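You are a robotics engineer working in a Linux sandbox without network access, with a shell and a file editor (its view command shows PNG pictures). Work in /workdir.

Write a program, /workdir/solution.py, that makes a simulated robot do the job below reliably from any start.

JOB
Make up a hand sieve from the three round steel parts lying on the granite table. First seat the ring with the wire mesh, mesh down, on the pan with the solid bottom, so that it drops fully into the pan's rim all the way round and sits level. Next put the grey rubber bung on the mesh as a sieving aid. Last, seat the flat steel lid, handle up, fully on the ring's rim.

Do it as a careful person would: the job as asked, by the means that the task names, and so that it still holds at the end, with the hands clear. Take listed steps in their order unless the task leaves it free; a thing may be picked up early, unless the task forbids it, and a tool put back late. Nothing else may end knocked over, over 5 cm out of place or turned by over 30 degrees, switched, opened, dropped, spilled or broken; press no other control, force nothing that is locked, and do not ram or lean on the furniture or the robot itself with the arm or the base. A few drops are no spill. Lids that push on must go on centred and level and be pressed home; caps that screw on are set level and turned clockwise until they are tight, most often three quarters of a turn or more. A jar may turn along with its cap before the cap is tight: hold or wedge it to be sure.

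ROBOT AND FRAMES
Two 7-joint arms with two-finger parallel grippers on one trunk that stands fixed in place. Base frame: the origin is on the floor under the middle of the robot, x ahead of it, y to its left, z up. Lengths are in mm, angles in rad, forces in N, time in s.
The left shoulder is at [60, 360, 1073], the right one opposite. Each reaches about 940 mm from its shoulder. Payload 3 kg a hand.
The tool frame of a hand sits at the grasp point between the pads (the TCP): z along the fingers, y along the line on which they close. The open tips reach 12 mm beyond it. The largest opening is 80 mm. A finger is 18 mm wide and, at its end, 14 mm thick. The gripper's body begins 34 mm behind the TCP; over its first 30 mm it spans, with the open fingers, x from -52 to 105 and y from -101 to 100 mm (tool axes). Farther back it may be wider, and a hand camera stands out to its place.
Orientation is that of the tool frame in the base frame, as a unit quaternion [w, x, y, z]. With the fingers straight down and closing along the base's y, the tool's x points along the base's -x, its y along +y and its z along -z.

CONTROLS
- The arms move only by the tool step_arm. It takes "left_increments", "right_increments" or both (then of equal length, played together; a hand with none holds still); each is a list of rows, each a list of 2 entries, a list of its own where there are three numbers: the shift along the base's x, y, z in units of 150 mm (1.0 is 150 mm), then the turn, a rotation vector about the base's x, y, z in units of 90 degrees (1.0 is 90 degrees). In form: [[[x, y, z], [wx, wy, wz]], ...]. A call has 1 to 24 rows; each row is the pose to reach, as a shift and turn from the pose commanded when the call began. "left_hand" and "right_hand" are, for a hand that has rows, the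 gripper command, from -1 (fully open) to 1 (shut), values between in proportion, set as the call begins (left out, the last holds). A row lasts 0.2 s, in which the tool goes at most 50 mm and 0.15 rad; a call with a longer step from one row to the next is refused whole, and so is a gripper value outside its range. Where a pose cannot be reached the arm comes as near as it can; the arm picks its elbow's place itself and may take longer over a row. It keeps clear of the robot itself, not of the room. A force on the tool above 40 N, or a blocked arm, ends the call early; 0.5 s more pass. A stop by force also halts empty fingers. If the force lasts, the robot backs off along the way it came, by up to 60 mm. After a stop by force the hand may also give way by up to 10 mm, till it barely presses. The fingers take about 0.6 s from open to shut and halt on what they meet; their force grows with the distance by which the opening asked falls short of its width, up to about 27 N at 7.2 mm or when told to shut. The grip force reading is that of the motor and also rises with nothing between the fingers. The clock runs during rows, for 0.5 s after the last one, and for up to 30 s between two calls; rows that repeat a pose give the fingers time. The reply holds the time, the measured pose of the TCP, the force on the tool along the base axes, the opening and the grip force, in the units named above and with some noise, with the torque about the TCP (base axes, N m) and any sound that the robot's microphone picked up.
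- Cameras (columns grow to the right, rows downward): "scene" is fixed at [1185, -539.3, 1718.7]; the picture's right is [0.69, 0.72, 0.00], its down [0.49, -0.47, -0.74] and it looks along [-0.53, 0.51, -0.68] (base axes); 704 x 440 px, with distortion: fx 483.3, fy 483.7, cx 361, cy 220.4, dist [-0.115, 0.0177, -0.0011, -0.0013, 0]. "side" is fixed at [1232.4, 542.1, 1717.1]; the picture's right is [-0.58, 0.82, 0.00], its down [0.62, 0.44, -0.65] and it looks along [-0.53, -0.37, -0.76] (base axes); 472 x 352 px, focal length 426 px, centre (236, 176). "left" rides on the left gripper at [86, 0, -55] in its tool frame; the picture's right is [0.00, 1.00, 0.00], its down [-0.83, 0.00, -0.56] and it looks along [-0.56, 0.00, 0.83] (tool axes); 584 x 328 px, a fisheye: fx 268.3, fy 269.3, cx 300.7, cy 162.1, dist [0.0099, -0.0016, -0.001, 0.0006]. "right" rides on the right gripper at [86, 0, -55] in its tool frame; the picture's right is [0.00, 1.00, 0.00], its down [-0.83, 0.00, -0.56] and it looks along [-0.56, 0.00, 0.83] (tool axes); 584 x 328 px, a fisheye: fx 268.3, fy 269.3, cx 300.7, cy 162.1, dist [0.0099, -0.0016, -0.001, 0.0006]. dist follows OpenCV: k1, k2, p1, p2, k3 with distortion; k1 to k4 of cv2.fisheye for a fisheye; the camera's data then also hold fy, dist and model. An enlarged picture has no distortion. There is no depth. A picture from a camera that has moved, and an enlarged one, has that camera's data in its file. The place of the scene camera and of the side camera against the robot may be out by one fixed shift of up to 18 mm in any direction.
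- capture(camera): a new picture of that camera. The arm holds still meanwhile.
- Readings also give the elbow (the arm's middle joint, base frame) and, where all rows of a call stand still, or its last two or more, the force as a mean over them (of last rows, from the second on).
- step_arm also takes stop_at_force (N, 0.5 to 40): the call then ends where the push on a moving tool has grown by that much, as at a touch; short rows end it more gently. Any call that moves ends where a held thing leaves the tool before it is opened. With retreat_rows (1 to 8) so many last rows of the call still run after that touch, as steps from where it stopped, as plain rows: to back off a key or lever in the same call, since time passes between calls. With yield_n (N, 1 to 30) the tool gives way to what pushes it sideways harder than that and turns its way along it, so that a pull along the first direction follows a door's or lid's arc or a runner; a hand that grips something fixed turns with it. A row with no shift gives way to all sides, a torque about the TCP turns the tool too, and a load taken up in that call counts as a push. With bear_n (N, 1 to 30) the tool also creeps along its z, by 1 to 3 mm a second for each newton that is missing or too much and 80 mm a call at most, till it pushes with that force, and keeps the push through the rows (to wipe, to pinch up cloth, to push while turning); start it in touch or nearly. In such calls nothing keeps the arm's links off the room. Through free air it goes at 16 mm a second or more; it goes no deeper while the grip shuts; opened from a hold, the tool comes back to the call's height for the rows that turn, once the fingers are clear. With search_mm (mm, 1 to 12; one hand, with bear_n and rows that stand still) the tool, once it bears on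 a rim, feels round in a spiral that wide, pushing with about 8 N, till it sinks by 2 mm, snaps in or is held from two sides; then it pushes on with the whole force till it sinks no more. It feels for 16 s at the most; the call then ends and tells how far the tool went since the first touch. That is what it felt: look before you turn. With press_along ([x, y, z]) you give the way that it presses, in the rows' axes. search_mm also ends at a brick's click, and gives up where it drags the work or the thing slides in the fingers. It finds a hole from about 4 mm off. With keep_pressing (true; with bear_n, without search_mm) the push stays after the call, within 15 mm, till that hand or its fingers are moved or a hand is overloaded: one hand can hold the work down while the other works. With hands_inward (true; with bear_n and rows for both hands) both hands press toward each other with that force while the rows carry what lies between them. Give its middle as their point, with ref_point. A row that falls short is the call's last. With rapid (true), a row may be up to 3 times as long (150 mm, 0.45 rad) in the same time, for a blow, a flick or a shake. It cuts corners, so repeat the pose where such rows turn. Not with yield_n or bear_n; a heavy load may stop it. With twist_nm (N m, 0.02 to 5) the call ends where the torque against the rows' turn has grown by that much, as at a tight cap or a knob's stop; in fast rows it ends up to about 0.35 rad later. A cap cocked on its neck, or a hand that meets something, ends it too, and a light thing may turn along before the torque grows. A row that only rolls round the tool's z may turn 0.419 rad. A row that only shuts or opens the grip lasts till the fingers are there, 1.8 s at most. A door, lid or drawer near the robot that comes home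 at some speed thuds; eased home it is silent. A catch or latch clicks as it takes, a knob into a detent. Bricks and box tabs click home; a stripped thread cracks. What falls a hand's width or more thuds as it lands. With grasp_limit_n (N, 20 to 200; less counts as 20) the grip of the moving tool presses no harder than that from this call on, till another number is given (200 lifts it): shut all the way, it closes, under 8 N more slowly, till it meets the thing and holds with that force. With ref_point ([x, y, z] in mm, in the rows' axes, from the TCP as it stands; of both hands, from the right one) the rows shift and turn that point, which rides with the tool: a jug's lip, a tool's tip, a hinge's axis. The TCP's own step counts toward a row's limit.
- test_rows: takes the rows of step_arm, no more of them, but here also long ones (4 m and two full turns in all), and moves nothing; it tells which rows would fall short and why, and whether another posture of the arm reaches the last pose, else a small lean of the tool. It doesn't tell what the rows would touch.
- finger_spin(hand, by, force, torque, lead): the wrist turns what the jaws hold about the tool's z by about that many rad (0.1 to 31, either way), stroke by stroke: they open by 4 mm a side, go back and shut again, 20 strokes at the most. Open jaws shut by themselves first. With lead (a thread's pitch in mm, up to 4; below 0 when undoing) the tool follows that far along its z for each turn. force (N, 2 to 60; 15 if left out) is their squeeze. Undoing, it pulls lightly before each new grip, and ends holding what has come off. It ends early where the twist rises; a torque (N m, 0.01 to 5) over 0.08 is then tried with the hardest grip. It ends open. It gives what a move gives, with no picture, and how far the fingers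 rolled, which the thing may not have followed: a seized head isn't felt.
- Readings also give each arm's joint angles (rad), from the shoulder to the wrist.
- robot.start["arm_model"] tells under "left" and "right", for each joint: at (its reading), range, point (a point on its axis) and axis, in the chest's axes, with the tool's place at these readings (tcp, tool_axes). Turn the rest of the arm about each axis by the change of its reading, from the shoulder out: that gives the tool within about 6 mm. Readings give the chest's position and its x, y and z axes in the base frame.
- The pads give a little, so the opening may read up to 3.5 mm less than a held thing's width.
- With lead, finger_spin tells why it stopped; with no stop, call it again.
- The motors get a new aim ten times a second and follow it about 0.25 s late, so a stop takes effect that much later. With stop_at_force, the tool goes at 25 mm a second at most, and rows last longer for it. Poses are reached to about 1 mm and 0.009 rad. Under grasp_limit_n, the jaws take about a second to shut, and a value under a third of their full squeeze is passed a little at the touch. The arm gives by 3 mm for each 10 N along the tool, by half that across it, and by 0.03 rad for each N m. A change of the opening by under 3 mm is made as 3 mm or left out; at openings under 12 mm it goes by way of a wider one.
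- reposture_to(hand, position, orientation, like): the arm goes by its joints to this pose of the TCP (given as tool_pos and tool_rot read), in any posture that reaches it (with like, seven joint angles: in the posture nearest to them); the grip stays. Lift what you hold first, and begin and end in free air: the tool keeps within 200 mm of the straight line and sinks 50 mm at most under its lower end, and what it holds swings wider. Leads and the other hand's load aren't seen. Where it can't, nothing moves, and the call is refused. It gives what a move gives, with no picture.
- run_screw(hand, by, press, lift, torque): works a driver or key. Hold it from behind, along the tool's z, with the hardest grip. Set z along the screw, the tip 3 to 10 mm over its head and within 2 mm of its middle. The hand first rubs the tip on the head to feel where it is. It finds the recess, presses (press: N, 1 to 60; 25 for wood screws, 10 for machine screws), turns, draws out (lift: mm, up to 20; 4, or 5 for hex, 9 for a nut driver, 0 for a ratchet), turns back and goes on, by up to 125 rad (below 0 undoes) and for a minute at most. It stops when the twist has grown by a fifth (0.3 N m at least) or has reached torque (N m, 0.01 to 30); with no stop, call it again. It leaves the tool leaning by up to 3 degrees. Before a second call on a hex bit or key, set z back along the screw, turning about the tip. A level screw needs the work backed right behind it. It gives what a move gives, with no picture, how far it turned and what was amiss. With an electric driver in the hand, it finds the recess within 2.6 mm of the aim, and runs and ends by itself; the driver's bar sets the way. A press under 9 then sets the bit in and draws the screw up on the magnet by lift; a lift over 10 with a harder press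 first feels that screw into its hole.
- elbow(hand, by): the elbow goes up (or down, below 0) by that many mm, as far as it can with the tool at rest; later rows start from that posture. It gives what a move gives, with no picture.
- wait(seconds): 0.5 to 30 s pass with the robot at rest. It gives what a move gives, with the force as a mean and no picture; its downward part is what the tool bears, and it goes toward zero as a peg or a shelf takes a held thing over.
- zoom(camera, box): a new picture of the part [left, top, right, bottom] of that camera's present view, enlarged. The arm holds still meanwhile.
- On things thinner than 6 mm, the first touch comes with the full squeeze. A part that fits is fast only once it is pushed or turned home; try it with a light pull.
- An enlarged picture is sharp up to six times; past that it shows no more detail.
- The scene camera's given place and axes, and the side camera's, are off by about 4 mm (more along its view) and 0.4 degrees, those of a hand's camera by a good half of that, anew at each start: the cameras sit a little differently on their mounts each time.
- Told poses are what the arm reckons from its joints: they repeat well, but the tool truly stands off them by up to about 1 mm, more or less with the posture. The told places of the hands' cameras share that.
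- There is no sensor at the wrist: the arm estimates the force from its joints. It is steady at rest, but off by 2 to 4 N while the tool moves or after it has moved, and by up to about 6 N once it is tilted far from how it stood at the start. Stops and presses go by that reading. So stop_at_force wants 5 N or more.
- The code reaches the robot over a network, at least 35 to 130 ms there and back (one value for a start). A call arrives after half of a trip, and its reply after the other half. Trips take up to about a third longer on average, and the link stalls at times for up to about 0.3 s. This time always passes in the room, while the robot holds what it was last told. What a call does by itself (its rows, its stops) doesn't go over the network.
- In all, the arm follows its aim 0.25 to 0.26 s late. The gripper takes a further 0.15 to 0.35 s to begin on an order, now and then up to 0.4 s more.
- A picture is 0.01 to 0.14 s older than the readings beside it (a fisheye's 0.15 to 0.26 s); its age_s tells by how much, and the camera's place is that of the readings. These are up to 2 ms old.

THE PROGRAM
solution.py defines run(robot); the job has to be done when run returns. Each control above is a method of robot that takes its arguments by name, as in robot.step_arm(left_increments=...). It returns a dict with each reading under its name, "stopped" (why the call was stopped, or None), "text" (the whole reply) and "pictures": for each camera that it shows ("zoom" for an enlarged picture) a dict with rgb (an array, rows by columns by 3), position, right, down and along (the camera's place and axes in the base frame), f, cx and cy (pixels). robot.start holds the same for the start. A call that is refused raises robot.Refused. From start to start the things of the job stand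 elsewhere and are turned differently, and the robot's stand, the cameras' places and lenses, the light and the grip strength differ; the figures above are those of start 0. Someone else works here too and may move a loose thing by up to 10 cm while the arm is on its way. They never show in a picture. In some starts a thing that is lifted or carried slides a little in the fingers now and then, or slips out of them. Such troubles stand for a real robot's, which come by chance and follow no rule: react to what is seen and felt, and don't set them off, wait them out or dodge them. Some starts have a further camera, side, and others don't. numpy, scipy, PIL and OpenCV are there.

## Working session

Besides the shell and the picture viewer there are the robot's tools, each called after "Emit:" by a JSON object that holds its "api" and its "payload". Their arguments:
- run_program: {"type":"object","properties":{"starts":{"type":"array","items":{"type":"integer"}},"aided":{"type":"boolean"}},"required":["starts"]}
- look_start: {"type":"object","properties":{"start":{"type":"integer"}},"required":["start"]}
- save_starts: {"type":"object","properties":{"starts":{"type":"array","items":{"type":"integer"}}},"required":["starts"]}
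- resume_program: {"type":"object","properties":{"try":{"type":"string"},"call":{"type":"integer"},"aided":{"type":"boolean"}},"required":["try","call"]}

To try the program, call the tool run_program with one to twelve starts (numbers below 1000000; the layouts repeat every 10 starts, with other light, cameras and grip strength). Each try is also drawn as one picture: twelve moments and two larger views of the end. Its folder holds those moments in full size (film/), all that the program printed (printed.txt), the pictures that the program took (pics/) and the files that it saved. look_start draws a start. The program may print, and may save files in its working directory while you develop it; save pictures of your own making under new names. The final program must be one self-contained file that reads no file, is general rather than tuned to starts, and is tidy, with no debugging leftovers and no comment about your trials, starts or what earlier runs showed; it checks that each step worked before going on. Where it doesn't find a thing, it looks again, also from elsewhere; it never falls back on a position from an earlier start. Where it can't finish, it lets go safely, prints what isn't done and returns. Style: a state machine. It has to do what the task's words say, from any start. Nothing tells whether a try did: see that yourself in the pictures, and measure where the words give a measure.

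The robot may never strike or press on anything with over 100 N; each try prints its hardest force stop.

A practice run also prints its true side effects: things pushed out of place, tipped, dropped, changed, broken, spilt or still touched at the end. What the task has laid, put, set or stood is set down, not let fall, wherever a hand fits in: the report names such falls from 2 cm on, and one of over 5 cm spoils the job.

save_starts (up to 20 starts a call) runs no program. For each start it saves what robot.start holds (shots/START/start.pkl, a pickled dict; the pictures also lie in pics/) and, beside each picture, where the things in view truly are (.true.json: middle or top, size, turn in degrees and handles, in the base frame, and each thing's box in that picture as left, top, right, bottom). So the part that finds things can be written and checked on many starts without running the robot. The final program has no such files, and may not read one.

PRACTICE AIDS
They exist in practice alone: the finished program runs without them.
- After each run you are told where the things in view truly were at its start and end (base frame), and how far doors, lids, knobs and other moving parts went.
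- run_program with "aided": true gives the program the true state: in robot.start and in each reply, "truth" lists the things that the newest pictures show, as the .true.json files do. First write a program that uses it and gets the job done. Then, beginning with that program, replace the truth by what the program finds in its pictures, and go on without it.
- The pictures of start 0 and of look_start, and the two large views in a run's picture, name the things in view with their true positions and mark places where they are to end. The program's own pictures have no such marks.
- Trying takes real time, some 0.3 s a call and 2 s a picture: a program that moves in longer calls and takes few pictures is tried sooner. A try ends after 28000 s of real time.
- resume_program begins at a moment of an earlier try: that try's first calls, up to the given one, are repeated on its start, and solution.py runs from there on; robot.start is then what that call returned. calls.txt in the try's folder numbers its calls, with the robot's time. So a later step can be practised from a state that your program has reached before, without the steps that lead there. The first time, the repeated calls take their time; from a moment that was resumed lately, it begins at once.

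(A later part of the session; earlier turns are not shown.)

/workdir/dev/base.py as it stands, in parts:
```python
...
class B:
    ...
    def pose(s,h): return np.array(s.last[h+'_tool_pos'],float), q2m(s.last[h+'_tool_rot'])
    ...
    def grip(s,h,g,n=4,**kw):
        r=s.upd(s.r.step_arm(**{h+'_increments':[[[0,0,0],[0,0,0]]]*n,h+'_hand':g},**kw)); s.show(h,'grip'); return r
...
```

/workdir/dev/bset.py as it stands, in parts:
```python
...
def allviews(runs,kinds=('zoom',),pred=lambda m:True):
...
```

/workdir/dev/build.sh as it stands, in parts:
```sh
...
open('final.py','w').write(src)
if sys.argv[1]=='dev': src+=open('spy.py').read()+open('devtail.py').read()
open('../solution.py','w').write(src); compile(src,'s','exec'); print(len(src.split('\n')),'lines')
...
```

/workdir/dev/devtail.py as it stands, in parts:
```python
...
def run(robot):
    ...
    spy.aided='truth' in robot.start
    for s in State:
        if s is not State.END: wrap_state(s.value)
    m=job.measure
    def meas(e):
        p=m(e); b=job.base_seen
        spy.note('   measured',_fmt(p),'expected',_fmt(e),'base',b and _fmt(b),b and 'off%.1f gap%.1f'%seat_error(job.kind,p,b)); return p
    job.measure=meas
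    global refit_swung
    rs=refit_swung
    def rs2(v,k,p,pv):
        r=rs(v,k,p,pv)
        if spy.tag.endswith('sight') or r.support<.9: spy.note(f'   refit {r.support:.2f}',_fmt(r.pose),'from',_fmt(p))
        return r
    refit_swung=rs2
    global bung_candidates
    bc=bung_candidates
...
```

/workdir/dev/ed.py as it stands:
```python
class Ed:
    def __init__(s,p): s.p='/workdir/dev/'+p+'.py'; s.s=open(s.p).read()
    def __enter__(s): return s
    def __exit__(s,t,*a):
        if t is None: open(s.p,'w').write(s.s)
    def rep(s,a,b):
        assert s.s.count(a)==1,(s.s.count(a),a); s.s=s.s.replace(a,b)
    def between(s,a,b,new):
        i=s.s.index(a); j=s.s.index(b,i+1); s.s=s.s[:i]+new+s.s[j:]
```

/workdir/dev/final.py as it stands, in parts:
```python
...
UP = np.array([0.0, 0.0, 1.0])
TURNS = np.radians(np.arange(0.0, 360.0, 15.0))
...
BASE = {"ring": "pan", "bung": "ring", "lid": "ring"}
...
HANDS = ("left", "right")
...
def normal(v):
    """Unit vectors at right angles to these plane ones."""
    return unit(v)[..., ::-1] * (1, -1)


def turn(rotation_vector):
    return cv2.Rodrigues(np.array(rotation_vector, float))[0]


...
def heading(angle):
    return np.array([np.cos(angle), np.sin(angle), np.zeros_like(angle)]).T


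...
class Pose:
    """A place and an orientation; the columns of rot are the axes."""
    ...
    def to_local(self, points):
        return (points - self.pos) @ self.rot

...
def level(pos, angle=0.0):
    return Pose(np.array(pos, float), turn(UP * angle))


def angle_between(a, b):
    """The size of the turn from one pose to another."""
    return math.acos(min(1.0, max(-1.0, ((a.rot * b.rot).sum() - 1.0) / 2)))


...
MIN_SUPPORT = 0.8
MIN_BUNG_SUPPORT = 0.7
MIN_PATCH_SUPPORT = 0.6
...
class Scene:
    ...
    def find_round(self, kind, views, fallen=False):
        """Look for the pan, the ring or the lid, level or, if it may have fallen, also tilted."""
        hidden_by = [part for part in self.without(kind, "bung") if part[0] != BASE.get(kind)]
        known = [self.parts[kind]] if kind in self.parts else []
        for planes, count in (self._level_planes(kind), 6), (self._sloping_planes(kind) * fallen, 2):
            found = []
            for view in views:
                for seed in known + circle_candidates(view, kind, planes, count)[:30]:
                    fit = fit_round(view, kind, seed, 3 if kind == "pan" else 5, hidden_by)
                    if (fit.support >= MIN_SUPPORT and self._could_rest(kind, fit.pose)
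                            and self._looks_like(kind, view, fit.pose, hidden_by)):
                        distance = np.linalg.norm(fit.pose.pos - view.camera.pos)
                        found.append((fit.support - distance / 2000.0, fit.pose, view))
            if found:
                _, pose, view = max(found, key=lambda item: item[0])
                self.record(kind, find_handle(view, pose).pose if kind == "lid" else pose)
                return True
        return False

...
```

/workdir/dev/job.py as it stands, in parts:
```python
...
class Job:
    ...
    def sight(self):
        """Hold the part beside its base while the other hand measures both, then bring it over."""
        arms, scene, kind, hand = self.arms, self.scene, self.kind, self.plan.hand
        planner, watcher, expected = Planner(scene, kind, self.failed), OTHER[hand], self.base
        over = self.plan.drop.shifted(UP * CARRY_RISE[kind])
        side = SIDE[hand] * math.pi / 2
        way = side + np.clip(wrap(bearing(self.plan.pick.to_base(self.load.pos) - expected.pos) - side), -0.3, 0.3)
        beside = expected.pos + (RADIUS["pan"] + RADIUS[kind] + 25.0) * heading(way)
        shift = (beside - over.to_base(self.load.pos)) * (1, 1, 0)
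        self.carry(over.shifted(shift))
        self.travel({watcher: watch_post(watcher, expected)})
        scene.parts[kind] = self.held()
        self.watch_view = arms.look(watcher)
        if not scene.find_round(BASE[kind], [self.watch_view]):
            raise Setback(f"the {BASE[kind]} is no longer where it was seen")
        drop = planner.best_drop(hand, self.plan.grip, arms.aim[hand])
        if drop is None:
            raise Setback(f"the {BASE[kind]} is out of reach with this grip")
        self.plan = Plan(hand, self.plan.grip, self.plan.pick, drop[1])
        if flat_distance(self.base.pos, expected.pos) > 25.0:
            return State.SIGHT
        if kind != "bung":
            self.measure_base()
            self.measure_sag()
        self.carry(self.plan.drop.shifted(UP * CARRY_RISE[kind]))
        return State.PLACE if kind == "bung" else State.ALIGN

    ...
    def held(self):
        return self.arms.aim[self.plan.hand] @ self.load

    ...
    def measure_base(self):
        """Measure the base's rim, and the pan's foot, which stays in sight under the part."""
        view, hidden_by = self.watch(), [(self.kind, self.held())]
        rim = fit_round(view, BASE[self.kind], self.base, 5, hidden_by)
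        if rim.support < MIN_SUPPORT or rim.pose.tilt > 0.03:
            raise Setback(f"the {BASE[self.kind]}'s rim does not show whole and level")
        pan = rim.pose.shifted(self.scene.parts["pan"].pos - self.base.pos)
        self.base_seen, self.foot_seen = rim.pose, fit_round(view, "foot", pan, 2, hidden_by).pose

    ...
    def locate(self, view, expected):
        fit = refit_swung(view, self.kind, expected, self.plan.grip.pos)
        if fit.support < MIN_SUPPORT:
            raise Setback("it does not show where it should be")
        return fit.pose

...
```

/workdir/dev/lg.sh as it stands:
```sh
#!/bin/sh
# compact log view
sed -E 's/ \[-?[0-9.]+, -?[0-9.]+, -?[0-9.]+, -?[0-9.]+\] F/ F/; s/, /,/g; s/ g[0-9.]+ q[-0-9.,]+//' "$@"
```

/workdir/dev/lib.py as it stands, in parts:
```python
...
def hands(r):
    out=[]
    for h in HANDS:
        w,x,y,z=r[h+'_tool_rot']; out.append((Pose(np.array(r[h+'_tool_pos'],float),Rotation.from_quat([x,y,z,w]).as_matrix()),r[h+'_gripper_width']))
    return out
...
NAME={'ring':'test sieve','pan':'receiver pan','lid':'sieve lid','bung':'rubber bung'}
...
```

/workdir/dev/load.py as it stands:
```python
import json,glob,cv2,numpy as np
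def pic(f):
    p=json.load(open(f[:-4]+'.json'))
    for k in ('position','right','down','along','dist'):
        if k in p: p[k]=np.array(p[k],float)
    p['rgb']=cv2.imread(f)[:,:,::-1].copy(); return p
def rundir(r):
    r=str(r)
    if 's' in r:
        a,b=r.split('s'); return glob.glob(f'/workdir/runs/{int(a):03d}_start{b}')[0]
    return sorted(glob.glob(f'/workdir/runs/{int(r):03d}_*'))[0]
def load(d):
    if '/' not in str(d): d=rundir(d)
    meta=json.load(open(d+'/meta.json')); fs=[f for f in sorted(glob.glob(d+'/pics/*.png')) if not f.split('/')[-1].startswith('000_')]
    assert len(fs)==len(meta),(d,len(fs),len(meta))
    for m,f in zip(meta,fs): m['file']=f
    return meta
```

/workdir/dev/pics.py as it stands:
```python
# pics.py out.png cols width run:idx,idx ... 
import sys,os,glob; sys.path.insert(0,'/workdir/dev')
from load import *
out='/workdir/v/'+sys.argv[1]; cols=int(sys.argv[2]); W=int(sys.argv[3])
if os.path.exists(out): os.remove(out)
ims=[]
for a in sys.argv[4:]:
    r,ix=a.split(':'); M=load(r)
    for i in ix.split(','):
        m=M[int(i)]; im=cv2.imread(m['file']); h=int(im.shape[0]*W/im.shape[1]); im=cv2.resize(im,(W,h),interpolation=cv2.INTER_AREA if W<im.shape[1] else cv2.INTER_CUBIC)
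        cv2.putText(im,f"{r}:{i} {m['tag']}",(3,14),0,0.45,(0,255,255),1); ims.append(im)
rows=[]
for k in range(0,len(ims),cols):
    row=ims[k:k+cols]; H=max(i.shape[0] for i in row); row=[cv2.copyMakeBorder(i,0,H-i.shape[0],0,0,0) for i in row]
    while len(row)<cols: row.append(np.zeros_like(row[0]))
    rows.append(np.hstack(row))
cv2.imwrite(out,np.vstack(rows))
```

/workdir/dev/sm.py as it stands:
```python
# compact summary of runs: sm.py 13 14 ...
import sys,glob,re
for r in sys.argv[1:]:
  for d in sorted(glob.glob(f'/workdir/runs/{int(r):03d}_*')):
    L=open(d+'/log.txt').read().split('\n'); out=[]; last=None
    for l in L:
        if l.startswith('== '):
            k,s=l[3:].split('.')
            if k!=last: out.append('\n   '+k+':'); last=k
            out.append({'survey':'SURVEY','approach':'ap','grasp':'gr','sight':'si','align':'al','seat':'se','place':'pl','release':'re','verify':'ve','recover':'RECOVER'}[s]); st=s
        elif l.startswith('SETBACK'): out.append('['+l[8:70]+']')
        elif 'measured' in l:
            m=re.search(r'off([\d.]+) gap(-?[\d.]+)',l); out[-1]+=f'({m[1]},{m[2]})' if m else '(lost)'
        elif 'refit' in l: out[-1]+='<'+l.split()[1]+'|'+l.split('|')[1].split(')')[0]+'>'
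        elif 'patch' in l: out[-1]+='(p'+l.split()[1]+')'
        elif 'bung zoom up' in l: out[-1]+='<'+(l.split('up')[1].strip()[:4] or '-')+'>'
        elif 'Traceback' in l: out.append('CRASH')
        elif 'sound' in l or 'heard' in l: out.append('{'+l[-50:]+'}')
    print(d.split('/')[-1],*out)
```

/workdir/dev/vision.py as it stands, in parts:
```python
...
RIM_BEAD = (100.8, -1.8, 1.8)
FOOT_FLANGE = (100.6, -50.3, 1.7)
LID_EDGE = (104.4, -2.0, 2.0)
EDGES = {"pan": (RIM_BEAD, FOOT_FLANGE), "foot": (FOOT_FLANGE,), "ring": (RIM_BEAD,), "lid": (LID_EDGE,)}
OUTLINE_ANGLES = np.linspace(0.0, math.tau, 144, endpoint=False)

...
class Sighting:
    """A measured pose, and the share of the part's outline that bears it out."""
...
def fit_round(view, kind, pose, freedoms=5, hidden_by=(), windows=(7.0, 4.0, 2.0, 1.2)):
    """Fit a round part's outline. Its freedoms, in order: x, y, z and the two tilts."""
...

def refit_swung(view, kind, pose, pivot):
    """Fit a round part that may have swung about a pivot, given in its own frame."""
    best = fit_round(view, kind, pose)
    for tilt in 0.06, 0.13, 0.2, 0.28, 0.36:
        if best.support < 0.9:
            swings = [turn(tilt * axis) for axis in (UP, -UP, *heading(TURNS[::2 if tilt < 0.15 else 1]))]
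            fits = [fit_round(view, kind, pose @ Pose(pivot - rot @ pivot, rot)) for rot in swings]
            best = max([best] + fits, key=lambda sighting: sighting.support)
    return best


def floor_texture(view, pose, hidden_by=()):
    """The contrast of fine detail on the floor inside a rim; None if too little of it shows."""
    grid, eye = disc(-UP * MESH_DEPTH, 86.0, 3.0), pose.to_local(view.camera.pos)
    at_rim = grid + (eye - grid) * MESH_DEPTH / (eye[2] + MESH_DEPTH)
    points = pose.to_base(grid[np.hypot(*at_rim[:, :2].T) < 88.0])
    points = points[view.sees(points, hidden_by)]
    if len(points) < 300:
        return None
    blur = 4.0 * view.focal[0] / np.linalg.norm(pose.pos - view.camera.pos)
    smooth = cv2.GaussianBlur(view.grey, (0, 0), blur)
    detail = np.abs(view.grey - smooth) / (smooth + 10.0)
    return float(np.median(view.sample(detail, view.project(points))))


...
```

Emit:
{"api": "run_program", "payload": {"starts": [0,7,8,9], "aided": true}}

```text
start 0: the program ran to its end; ended at 143 s after 84 calls; force stops 0; side effects: none; picture: runs/015_start0/film.png
truly, at the start (base frame, mm): test sieve middle [724.0, 441.0, 900.0], turned 1.0 degrees; pan sieve rim top [777.0, 91.0, 922.0], turned 143.0 degrees; rubber bung middle [673.0, -115.0, 883.0], turned -97.0 degrees; sieve lid middle [728.0, -375.0, 886.0], turned -168.0 degrees; 850 micron sieve rim top [724.0, 441.0, 922.0], turned -83.0 degrees; receiver pan middle [777.0, 91.0, 900.0], turned 163.0 degrees; screw cap middle [938.0, -120.0, 965.0], turned -97.0 degrees; sample jar middle [938.0, -120.0, 920.0], turned -97.0 degrees; measuring cylinder middle [935.0, -240.0, 970.0], turned -86.0 degrees; lab spoon middle [920.0, 45.0,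 872.0], turned -92.0 degrees
truly, at the end (base frame, mm): test sieve middle [777.0, 91.0, 952.0], turned -11.0 degrees; pan sieve rim top [777.0, 91.0, 922.0], turned 143.0 degrees; rubber bung middle [758.0, 80.0, 947.0], turned -96.0 degrees; sieve lid middle [777.0, 91.0, 990.0], turned -89.0 degrees; 850 micron sieve rim top [777.0, 91.0, 974.0], turned -95.0 degrees; screw cap middle [938.0, -120.0, 965.0], turned -97.0 degrees; centrifuge tube middle [945.0, 239.0, 934.0], turned -92.0 degrees; centrifuge tube middle [945.0, 281.0, 934.0], turned -98.0 degrees; centrifuge tube middle [945.0, 197.0, 934.0], turned -87.0 degrees; centrifuge tube middle [945.0, 323.0, 934.0], turned -93.0 degrees; receiver pan middle [777.0, 91.0, 900.0], turned 163.0 degrees; sample jar middle [938.0, -120.0, 920.0], turned -97.0 degrees; measuring cylinder middle [935.0, -240.0, 970.0], turned -86.0 degrees; tube rack middle [945.0, 260.0, 900.0], turned -90.0 degrees; lab spoon middle [920.0, 45.0, 872.0], turned -92.0 degrees; measuring cylinder middle [1020.0, -195.0, 970.0], turned -95.0 degrees
truly, parts that move: blue pedestal top drawer slides from 0 (shut) to 400 (open) mm: 0 at the start, 0 to 0 on the way, 0 at the end; centrifuge start button slides from 0 (shut) to 2 (open) mm: -0 at the start, -0 to -0 on the way, -0 at the end; centrifuge timer knob turns from 0 (shut) to 120 (open) degrees: 0 at the start, 0 to 0 on the way, 0 at the end; centrifuge speed knob turns from 0 (shut) to 210 (open) degrees: 0 at the start, 0 to 0 on the way, 0 at the end; blue pedestal second drawer slides from 0 (shut) to 400 (open) mm: 0 at the start, 0 to 0 on the way, 0 at the end; centrifuge power switch turns from -7 (shut) to 7 (open) degrees: -7 at the start, -7 to -7 on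 the way, -7 at the end; sieve shaker power switch turns from -7 (shut) to 7 (open) degrees: -7 at the start, -7 to -7 on the way, -7 at the end; sieve shaker amplitude knob turns from 0 (shut) to 180 (open) degrees: 0 at the start, 0 to 0 on the way, 0 at the end
Setback with the ring (sight): stopped in row 9 (left hand): the held thing left the tool; the commanded pose is now the measured one
The hand sieve is made up.

start 7: the program ran to its end; ended at 160 s after 92 calls; force stops 0; side effects: none; picture: runs/015_start7/film.png
truly, at the start (base frame, mm): test sieve middle [675.0, 390.0, 900.0], turned -79.0 degrees; pan sieve rim top [720.0, 70.0, 922.0], turned 160.0 degrees; rubber bung middle [649.0, -66.0, 883.0], turned -119.0 degrees; sieve lid middle [694.0, -255.0, 886.0], turned 175.0 degrees; 850 micron sieve rim top [675.0, 390.0, 922.0], turned -163.0 degrees; receiver pan middle [720.0, 70.0, 900.0], turned 180.0 degrees; screw cap middle [888.0, -70.0, 965.0], turned -97.0 degrees
truly, at the end (base frame, mm): test sieve middle [720.0, 69.0, 952.0], turned -118.0 degrees; pan sieve rim top [720.0, 70.0, 922.0], turned 160.0 degrees; rubber bung middle [698.0, 52.0, 947.0], turned -89.0 degrees; sieve lid middle [721.0, 69.0, 990.0], turned -45.0 degrees; 850 micron sieve rim top [720.0, 69.0, 974.0], turned 158.0 degrees; screw cap middle [888.0, -70.0, 965.0], turned -97.0 degrees; centrifuge tube middle [895.0, 247.0, 934.0], turned -87.0 degrees; receiver pan middle [720.0, 70.0, 900.0], turned 180.0 degrees; centrifuge tube middle [895.0, 289.0, 934.0], turned -92.0 degrees; measuring cylinder middle [885.0, -190.0, 970.0], turned -86.0 degrees; centrifuge tube middle [895.0, 331.0, 934.0], turned -98.0 degrees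; sample jar middle [888.0, -70.0, 920.0], turned -97.0 degrees; centrifuge tube middle [895.0, 373.0, 934.0], turned -93.0 degrees; tube rack middle [895.0, 310.0, 900.0], turned -90.0 degrees; measuring cylinder middle [970.0, -145.0, 970.0], turned -95.0 degrees
truly, parts that move: blue pedestal top drawer slides from 0 (shut) to 400 (open) mm: 0 at the start, 0 to 0 on the way, 0 at the end; centrifuge timer knob turns from 0 (shut) to 120 (open) degrees: 0 at the start, 0 to 0 on the way, 0 at the end; blue pedestal second drawer slides from 0 (shut) to 400 (open) mm: 0 at the start, 0 to 0 on the way, 0 at the end; centrifuge speed knob turns from 0 (shut) to 210 (open) degrees: 0 at the start, 0 to 0 on the way, 0 at the end; sieve shaker power switch turns from -7 (shut) to 7 (open) degrees: -7 at the start, -7 to -7 on the way, -7 at the end; sieve shaker amplitude knob turns from 0 (shut) to 180 (open) degrees: 0 at the start, 0 to 0 on the way, 0 at the end; sieve shaker timer knob turns from 0 (shut) to 240 (open) degrees: 0 at the start, 0 to 0 on the way, 0 at the end
Setback with the ring (align): it does not show where it should be
The hand sieve is made up.

start 8: the program ran to its end; ended at 137 s after 81 calls; force stops 0; side effects: none; picture: runs/015_start8/film.png
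truly, at the start (base frame, mm): test sieve middle [701.0, 257.0, 900.0], turned 97.0 degrees; pan sieve rim top [720.0, 20.0, 922.0], turned 160.0 degrees; rubber bung middle [694.0, -165.0, 883.0], turned -79.0 degrees; sieve lid middle [720.0, -320.0, 886.0], turned 180.0 degrees; 850 micron sieve rim top [701.0, 257.0, 922.0], turned 13.0 degrees; screw cap middle [888.0, -120.0, 965.0], turned -97.0 degrees; receiver pan middle [720.0, 20.0, 900.0], turned 180.0 degrees; measuring cylinder middle [885.0, -240.0, 970.0], turned -86.0 degrees; sample jar middle [888.0, -120.0, 920.0], turned -97.0 degrees
truly, at the end (base frame, mm): test sieve middle [720.0, 19.0, 952.0], turned 62.0 degrees; pan sieve rim top [720.0, 20.0, 922.0], turned 160.0 degrees; rubber bung middle [720.0, 20.0, 947.0], turned -64.0 degrees; sieve lid middle [720.0, 19.0, 990.0], turned -45.0 degrees; 850 micron sieve rim top [720.0, 19.0, 974.0], turned -22.0 degrees; screw cap middle [888.0, -120.0, 965.0], turned -97.0 degrees; centrifuge tube middle [895.0, 197.0, 934.0], turned -87.0 degrees; receiver pan middle [720.0, 20.0, 900.0], turned 180.0 degrees; centrifuge tube middle [895.0, 239.0, 934.0], turned -92.0 degrees; measuring cylinder middle [885.0, -240.0, 970.0], turned -86.0 degrees; centrifuge tube middle [895.0, 281.0, 934.0], turned -98.0 degrees; sample jar middle [888.0, -120.0, 920.0], turned -97.0 degrees; centrifuge tube middle [895.0, 323.0, 934.0], turned -93.0 degrees; tube rack middle [895.0, 260.0, 900.0], turned -90.0 degrees; measuring cylinder middle [970.0, -195.0, 970.0], turned -95.0 degrees; lab spoon middle [870.0, 44.0, 872.0], turned -92.0 degrees
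truly, parts that move: blue pedestal top drawer slides from 0 (shut) to 400 (open) mm: 0 at the start, 0 to 0 on the way, 0 at the end; centrifuge speed knob turns from 0 (shut) to 210 (open) degrees: 0 at the start, 0 to 0 on the way, 0 at the end; centrifuge timer knob turns from 0 (shut) to 120 (open) degrees: 0 at the start, 0 to 0 on the way, 0 at the end; blue pedestal second drawer slides from 0 (shut) to 400 (open) mm: 0 at the start, 0 to 0 on the way, 0 at the end; sieve shaker power switch turns from -7 (shut) to 7 (open) degrees: -7 at the start, -7 to -7 on the way, -7 at the end; sieve shaker amplitude knob turns from 0 (shut) to 180 (open) degrees: 0 at the start, 0 to 0 on the way, 0 at the end; sieve shaker timer knob turns from 0 (shut) to 240 (open) degrees: 0 at the start, 0 to 0 on the way, 0 at the end
Setback with the lid (sight): stopped in row 6 (right hand): the held thing left the tool; the commanded pose is now the measured one
The hand sieve is made up.

start 9: the program ran to its end; ended at 113 s after 68 calls; force stops 0; side effects: none; picture: runs/015_start9/film.png
truly, at the start (base frame, mm): test sieve middle [755.0, 230.0, 900.0], turned 94.0 degrees; pan sieve rim top [743.0, -9.0, 922.0], turned -27.0 degrees; rubber bung middle [730.0, -292.0, 883.0], turned -147.0 degrees; sieve lid middle [724.0, -442.0, 886.0], turned -178.0 degrees; 850 micron sieve rim top [755.0, 230.0, 922.0], turned 10.0 degrees; receiver pan middle [743.0, -9.0, 900.0], turned -7.0 degrees
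truly, at the end (base frame, mm): test sieve middle [744.0, -11.0, 952.0], turned 77.0 degrees; pan sieve rim top [743.0, -9.0, 922.0], turned -27.0 degrees; rubber bung middle [743.0, -9.0, 947.0], turned -131.0 degrees; sieve lid middle [744.0, -11.0, 990.0], turned -45.0 degrees; 850 micron sieve rim top [744.0, -11.0, 974.0], turned -7.0 degrees; screw cap middle [938.0, -120.0, 965.0], turned -97.0 degrees; receiver pan middle [743.0, -9.0, 900.0], turned -7.0 degrees; measuring cylinder middle [935.0, -240.0, 970.0], turned -86.0 degrees; centrifuge tube middle [945.0, 197.0, 934.0], turned -87.0 degrees; centrifuge tube middle [945.0, 239.0, 934.0], turned -92.0 degrees; centrifuge tube middle [945.0, 281.0, 934.0], turned -98.0 degrees; sample jar middle [938.0, -120.0, 920.0], turned -97.0 degrees; centrifuge tube middle [945.0, 323.0, 934.0], turned -93.0 degrees; tube rack middle [945.0, 260.0, 900.0], turned -90.0 degrees
truly, parts that move: blue pedestal top drawer slides from 0 (shut) to 400 (open) mm: 0 at the start, 0 to 0 on the way, 0 at the end; centrifuge speed knob turns from 0 (shut) to 210 (open) degrees: 0 at the start, 0 to 0 on the way, 0 at the end; centrifuge timer knob turns from 0 (shut) to 120 (open) degrees: 0 at the start, 0 to 0 on the way, 0 at the end; blue pedestal second drawer slides from 0 (shut) to 400 (open) mm: 0 at the start, 0 to 0 on the way, 0 at the end; sieve shaker timer knob turns from 0 (shut) to 240 (open) degrees: 0 at the start, 0 to 0 on the way, 0 at the end; tapped density tester on button slides from 0 (shut) to 2 (open) mm: -0 at the start, -0 to -0 on the way, -0 at the end; sieve shaker amplitude knob turns from 0 (shut) to 180 (open) degrees: 0 at the start, 0 to 0 on the way, 0 at the end
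The hand sieve is made up.
```

```bash
cd /workdir && python3 dev/sm.py 15
```

```text
015_start0 
   ring: SURVEY<0.93> ap ap gr si(lost) [stopped in row 9 (left hand): the held thing left the tool; th] RECOVER SURVEY<0.93> ap gr si<0.89|0.1,-0.8> al(5.2,43.3) al(0.7,13.1) se(0.6,0.8) re ve(1.0,0.0) 
   bung: ap<0.92> gr si pl re ve(p0.89) 
   lid: ap gr si<0.82|1.1,0.1> al<0.88|0.7,0.2>(2.2,42.5) al(1.0,15.4) se(0.5,0.8) re ve(0.6,0.8)
015_start7 
   ring: SURVEY<0.95> ap gr si<0.82|-0.1,21.2> al<0.53|-1.6,34.4> [it does not show where it should be] RECOVER SURVEY<0.88> ap gr si<0.90|-0.3,-0.5> al(4.8,41.9) al(1.5,13.5) al(0.9,13.4) se(0.3,-0.1) re ve(0.5,-0.2) 
   bung: ap<0.93> gr si pl re ve(p0.88) 
   lid: ap gr si<0.95|0.7,0.1> al(2.1,42.3) al(0.5,13.3) se(0.4,1.0) re ve(0.5,0.6)
015_start8 
   ring: SURVEY<0.77> ap gr si<0.98|0.5,-0.9> al(8.3,42.6) al(0.1,12.7) se(0.5,0.5) re ve(0.5,0.4) 
   bung: ap<0.94> gr si pl re ve(p0.85) 
   lid: ap gr si(lost) [stopped in row 6 (right hand): the held thing left the tool; t] RECOVER SURVEY ap gr si<0.89|0.6,0.8> al(1.7,41.9) al(0.1,13.2) se(0.4,1.0) re ve(0.5,0.8)
015_start9 
   ring: SURVEY<0.91> ap gr si<0.85|0.4,-0.3> al(2.6,42.4) al(0.9,14.0) se(1.0,0.5) re ve(1.1,0.1) 
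   bung: ap<0.94> gr si pl re ve(p0.88) 
   lid: ap gr si<0.99|0.3,-0.3> al(1.5,43.5) al(0.8,13.4) se(0.3,1.0) re ve(0.0,0.6)
```

```bash
cd /workdir && sh dev/lg.sh runs/015_start7/log.txt | sed 's/lid[[(][^ ]* //; s/bung[[(][^ ]* //' | cut -c1-150 | sed -n '/== ring.grasp/,/== ring.approach/p' | head -42 | grep -v "bung \|mount"; grep -h "refit" -B1 runs/015_start0/log.txt | cut -c1-60; python3 dev/pics.py d7.png 4 480 15s7:6,7,8 15s0:11,25 15s9:6 15s8:6
```

```text
== ring.grasp
#7 t12.7 left n3 [626.4,475.5,955.4] F[0.2,-0.6,-1.0] w36.0 
#8 t14.9 left n8 [626.9,475.4,916.8] F[0.8,-0.5,-0.1] w36.0 
#9 t16.5 left n5 [626.9,475.5,910.5] F[0.6,-1.3,0.1] w36.0 
#10 t18.6 left n4 [627.0,475.6,910.5] F[1.1,-0.8,0.2] w3.8 
== ring.sight
#11 t21.2 left n10 [626.7,475.6,1004.2] F[-1.2,-0.1,-3.0] w3.8 
#12 t23.8 left n10 [689.5,396.6,1003.8] F[-1.4,-1.2,-3.4] w3.8 
#13 capture right pic4 ring.sight sieve[699,300,969]t2 pan[720,70,900]t0
#14 zoom right pic5 ring.sight sieve[699,300,969]t2 pan[720,70,900]t0
#15 zoom right pic6 ring.sight sieve[699,300,969]t2 pan[720,70,900]t0
   refit 0.82 (687.8,309.5,1058.3|-0.1,21.2) from (689.6,297.8,1024.2|0.0,0.0)
#16 t28.8 left n15 [748.0,167.0,1005.0] F[-0.4,0.8,-3.8] w3.8 
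   scene z870.2 ring(689.6,297.8,1024.2|0.0,0.0) pan(722.6,70.8,930.2|0.0,0.0) bung(650.1,-67.1,883.2|0.0,0.0)
== ring.align
#17 zoom right pic7 ring.align sieve[732,71,970]t2 pan[720,70,900]t0
   refit 0.53 (703.3,98.5,1072.4|-1.6,34.4) from (723.9,82.6,1059.3|5.4,20.5)
SETBACK it does not show where it should be
#18 capture scene pic8 setback sieve[732,71,970]t2 pan[720,70,900]t0
== ring.recover
#19 t34.5 left n21 [626.5,475.6,1004.4] F[0.3,-0.1,-3.8] w6.3 
#20 t39.5 left n24 [627.1,475.6,935.8] F[-0.3,0.1,-1.6] w3.8 stopped in row 22 (left hand): the force on the tool changed by as much as was asked; the
#21 t41.3 left n4 [626.6,475.4,935.9] F[-0.1,0.7,-0.4] w35.7 
#22 t42.9 left n5 [626.2,475.4,995.9] F[0.1,-0.4,-0.5] w35.7 
== ring.survey
#23 t47.3 left n19 [599.4,229.4,1186.4] F[0.8,-0.7,0.0] w80.1 
#23 t47.3 right n19 [599.9,-230.3,1186.9] F[-0.9,1.3,-1.2] w80.1 
#24 capture left pic9 ring.survey sieve[684,396,900]t0 pan[720,70,900]t0
#25 capture right pic10 ring.survey sieve[684,396,900]t0 pan[720,70,900]t0
#26 zoom left pic11 ring.survey sieve[684,396,900]t0 pan[720,70,900]t0
   scene z870.1 pan(722.3,71.2,930.0|0.0,0.0) ring(683.5,395.5,930.1|0.0,0.0)
== ring.approach
== ring.grasp
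#29 t55.9 left n3 [634.1,479.9,954.9] F[1.6,-0.7,1.0] w35.3 
#30 t58.1 left n8 [634.0,480.1,916.2] F[1.1,-0.8,0.1] w35.3 
#31 t59.8 left n5 [634.0,480.1,910.3] F[0.7,-0.5,0.1] w35.3 
#32 t61.6 left n4 [634.1,480.1,910.3] F[1.6,0.0,-0.3] w3.8 
== ring.sight
#31 zoom right pic12 ring.sight sieve[772, 324, 994]t1 bung[
   refit 0.89 (772.4,328.4,1024.4|0.1,-0.8) from (773.4,322.
--
#73 zoom left pic26 lid.sight sieve[777, 91, 952]t0 bung[758
   refit 0.82 (754.3,-146.1,1031.6|1.1,0.1) from (753.0,-142
--
#75 zoom left pic27 lid.align sieve[777, 91, 952]t0 bung[758
   refit 0.88 (777.8,87.0,1029.2|0.7,0.2) from (778.9,85.7,1
```

View /workdir/v/d7.png

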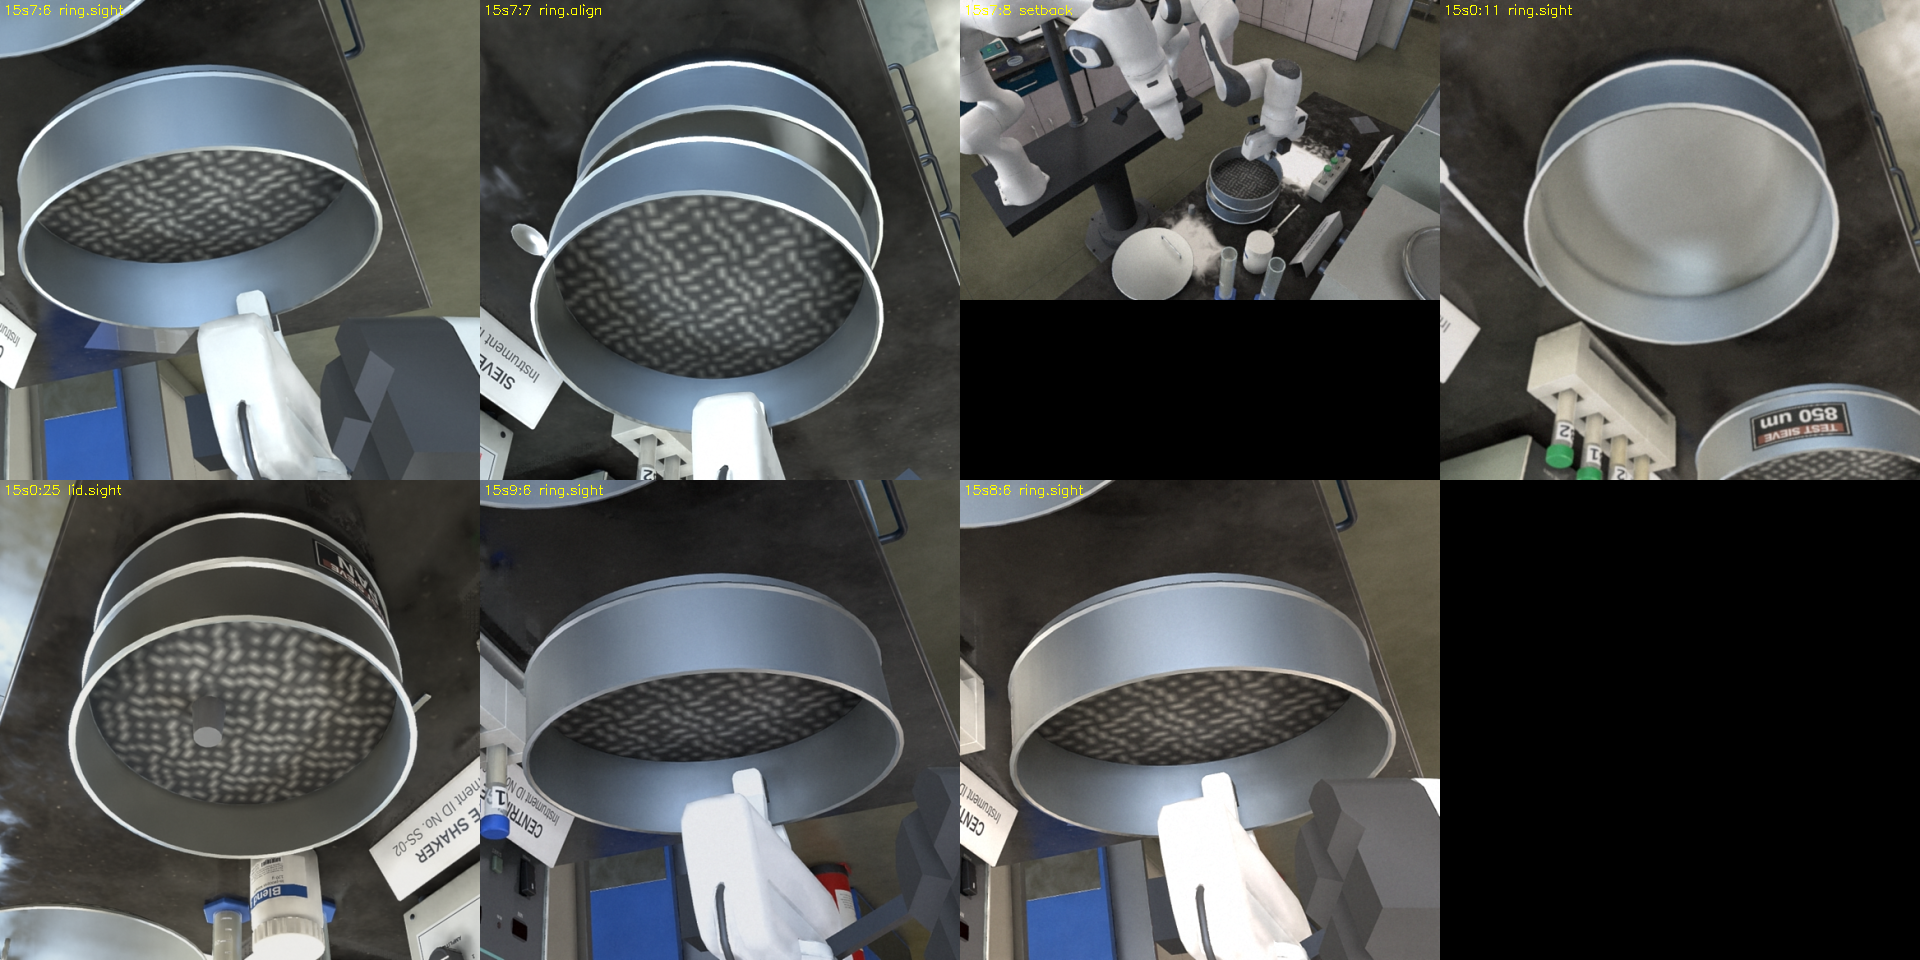

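```bash
cd /workdir/dev && python3 - <<'E'
from ed import Ed
with Ed('vision') as e:
    e.between('EDGES = {"pan"','OUTLINE_ANGLES =','''EDGES = {"pan": (RIM_BEAD, FOOT_FLANGE), "ring": (RIM_BEAD, FOOT_FLANGE), "lid": (LID_EDGE,),
         "rim": (RIM_BEAD,), "foot": (FOOT_FLANGE,)}
''')
    e.between('def refit_swung','def floor_texture','''def refit_held(view, kind, pose, pivot):
    """Fit a round part that may have slid down in the fingers, or swung about the point held."""
    best, merit = Sighting(pose, 0.0), 0.0
    for angle, slide in product((0.0, 0.07, 0.16, 0.26, 0.36), (0.0, 9.0, 18.0, 27.0)):
        for axis in (UP, -UP, *heading(TURNS[::3])) if angle else (UP,):
            rot = turn(angle * axis)
            seed = pose @ Pose(pivot - rot @ pivot - UP * slide, rot)
            if fit_round(view, kind, seed, windows=(9.0,)).support > 0.25:
                fit = fit_round(view, kind, seed, windows=(9.0, 6.0, 4.0, 2.0, 1.2))
                if fit.support - 0.3 * angle_between(fit.pose, pose) > merit:
                    best, merit = fit, fit.support - 0.3 * angle_between(fit.pose, pose)
        if merit > 0.85:
            break
    return best


''')
with Ed('scene') as e:
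    e.rep('fit = fit_round(view, kind, seed, 3 if kind == "pan" else 5, hidden_by)','fit = fit_round(view, edges, seed, 3 if kind == "pan" else 5, hidden_by)')
    e.rep('''        known = [self.parts[kind]]''','''        edges = "rim" if kind == "ring" else kind
        known = [self.parts[kind]]''')
with Ed('job') as e:
    e.rep('fit_round(view, BASE[self.kind], self.base, 5, hidden_by)','fit_round(view, "rim", self.base, 5, hidden_by)')
    e.rep('refit_swung','refit_held')
    e.rep('''self.plan.grip.pos)
        if fit.support < MIN_SUPPORT:''','''self.plan.grip.pos)
        if fit.support < MIN_HELD_SUPPORT:''')
with Ed('scene') as e:
    e.rep('MIN_BUNG_SUPPORT =','MIN_HELD_SUPPORT = 0.72\nMIN_BUNG_SUPPORT =')
s=open('devtail.py').read().replace('refit_swung','refit_held'); open('devtail.py','w').write(s)
E
cat > t11.py <<'E'
# refit_held from perturbed expectations
from bset import *
rng=np.random.default_rng(0)
def tp(t,k):
    c=np.array(t[NAME[k]]['centre']); return level(c+UP*(-4 if k=='lid' else 30))
R=[]
for d,i,m,v in allviews([int(a) for a in sys.argv[1:]],pred=lambda m:'measure_sag' in m['stack'] or m['tag'].endswith('align')):
    k=m['tag'].split('.')[0]; p=tp(m['truth'],k); tl=m['truth'][NAME[k]]['tilt']
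    tool=v.hands[1-HANDS.index(m['cam'])][0]; pv=p.to_local(tool.pos); out=[]
    for n in range(4):
        a=rng.normal(size=3)*(0.08 if n else 0); rot=turn(a); e=p@Pose(pv-rot@pv+UP*rng.uniform(0,28)*(n>0),rot)
        t=time.time(); f=refit_held(v,k,e,e.to_local(tool.pos)+0*pv); out.append((f.support,np.linalg.norm(f.pose.pos-p.pos),math.degrees(f.pose.tilt)-tl,time.time()-t))
    o=np.array(out); bad=(o[:,0]<.72)|(o[:,1]>8)|(abs(o[:,2])>2.5)
    R.append(o)
    if bad.any() or o[0,0]<.88: print(d,i,m['tag'],o.round(2)[:,:3].tolist())
R=np.concatenate(R); print(len(R),'time',np.percentile(R[:,3],[50,90,100]).round(2))
E
python3 t11.py 15
```

```text
015_start0 26 lid.sight [[0.81, 5.05, 0.07], [0.82, 4.99, 0.1], [0.82, 4.94, 0.09], [0.82, 5.02, 0.08]]
015_start0 27 lid.align [[0.82, 2.06, -0.04], [0.8, 2.04, -0.04], [0.81, 2.09, -0.07], [0.82, 2.08, -0.07]]
015_start9 6 ring.sight [[0.85, 2.06, 0.62], [0.85, 2.15, 0.65], [0.85, 1.09, 0.56], [0.85, 2.34, 0.68]]
108 time [0.01 0.57 1.04]
```

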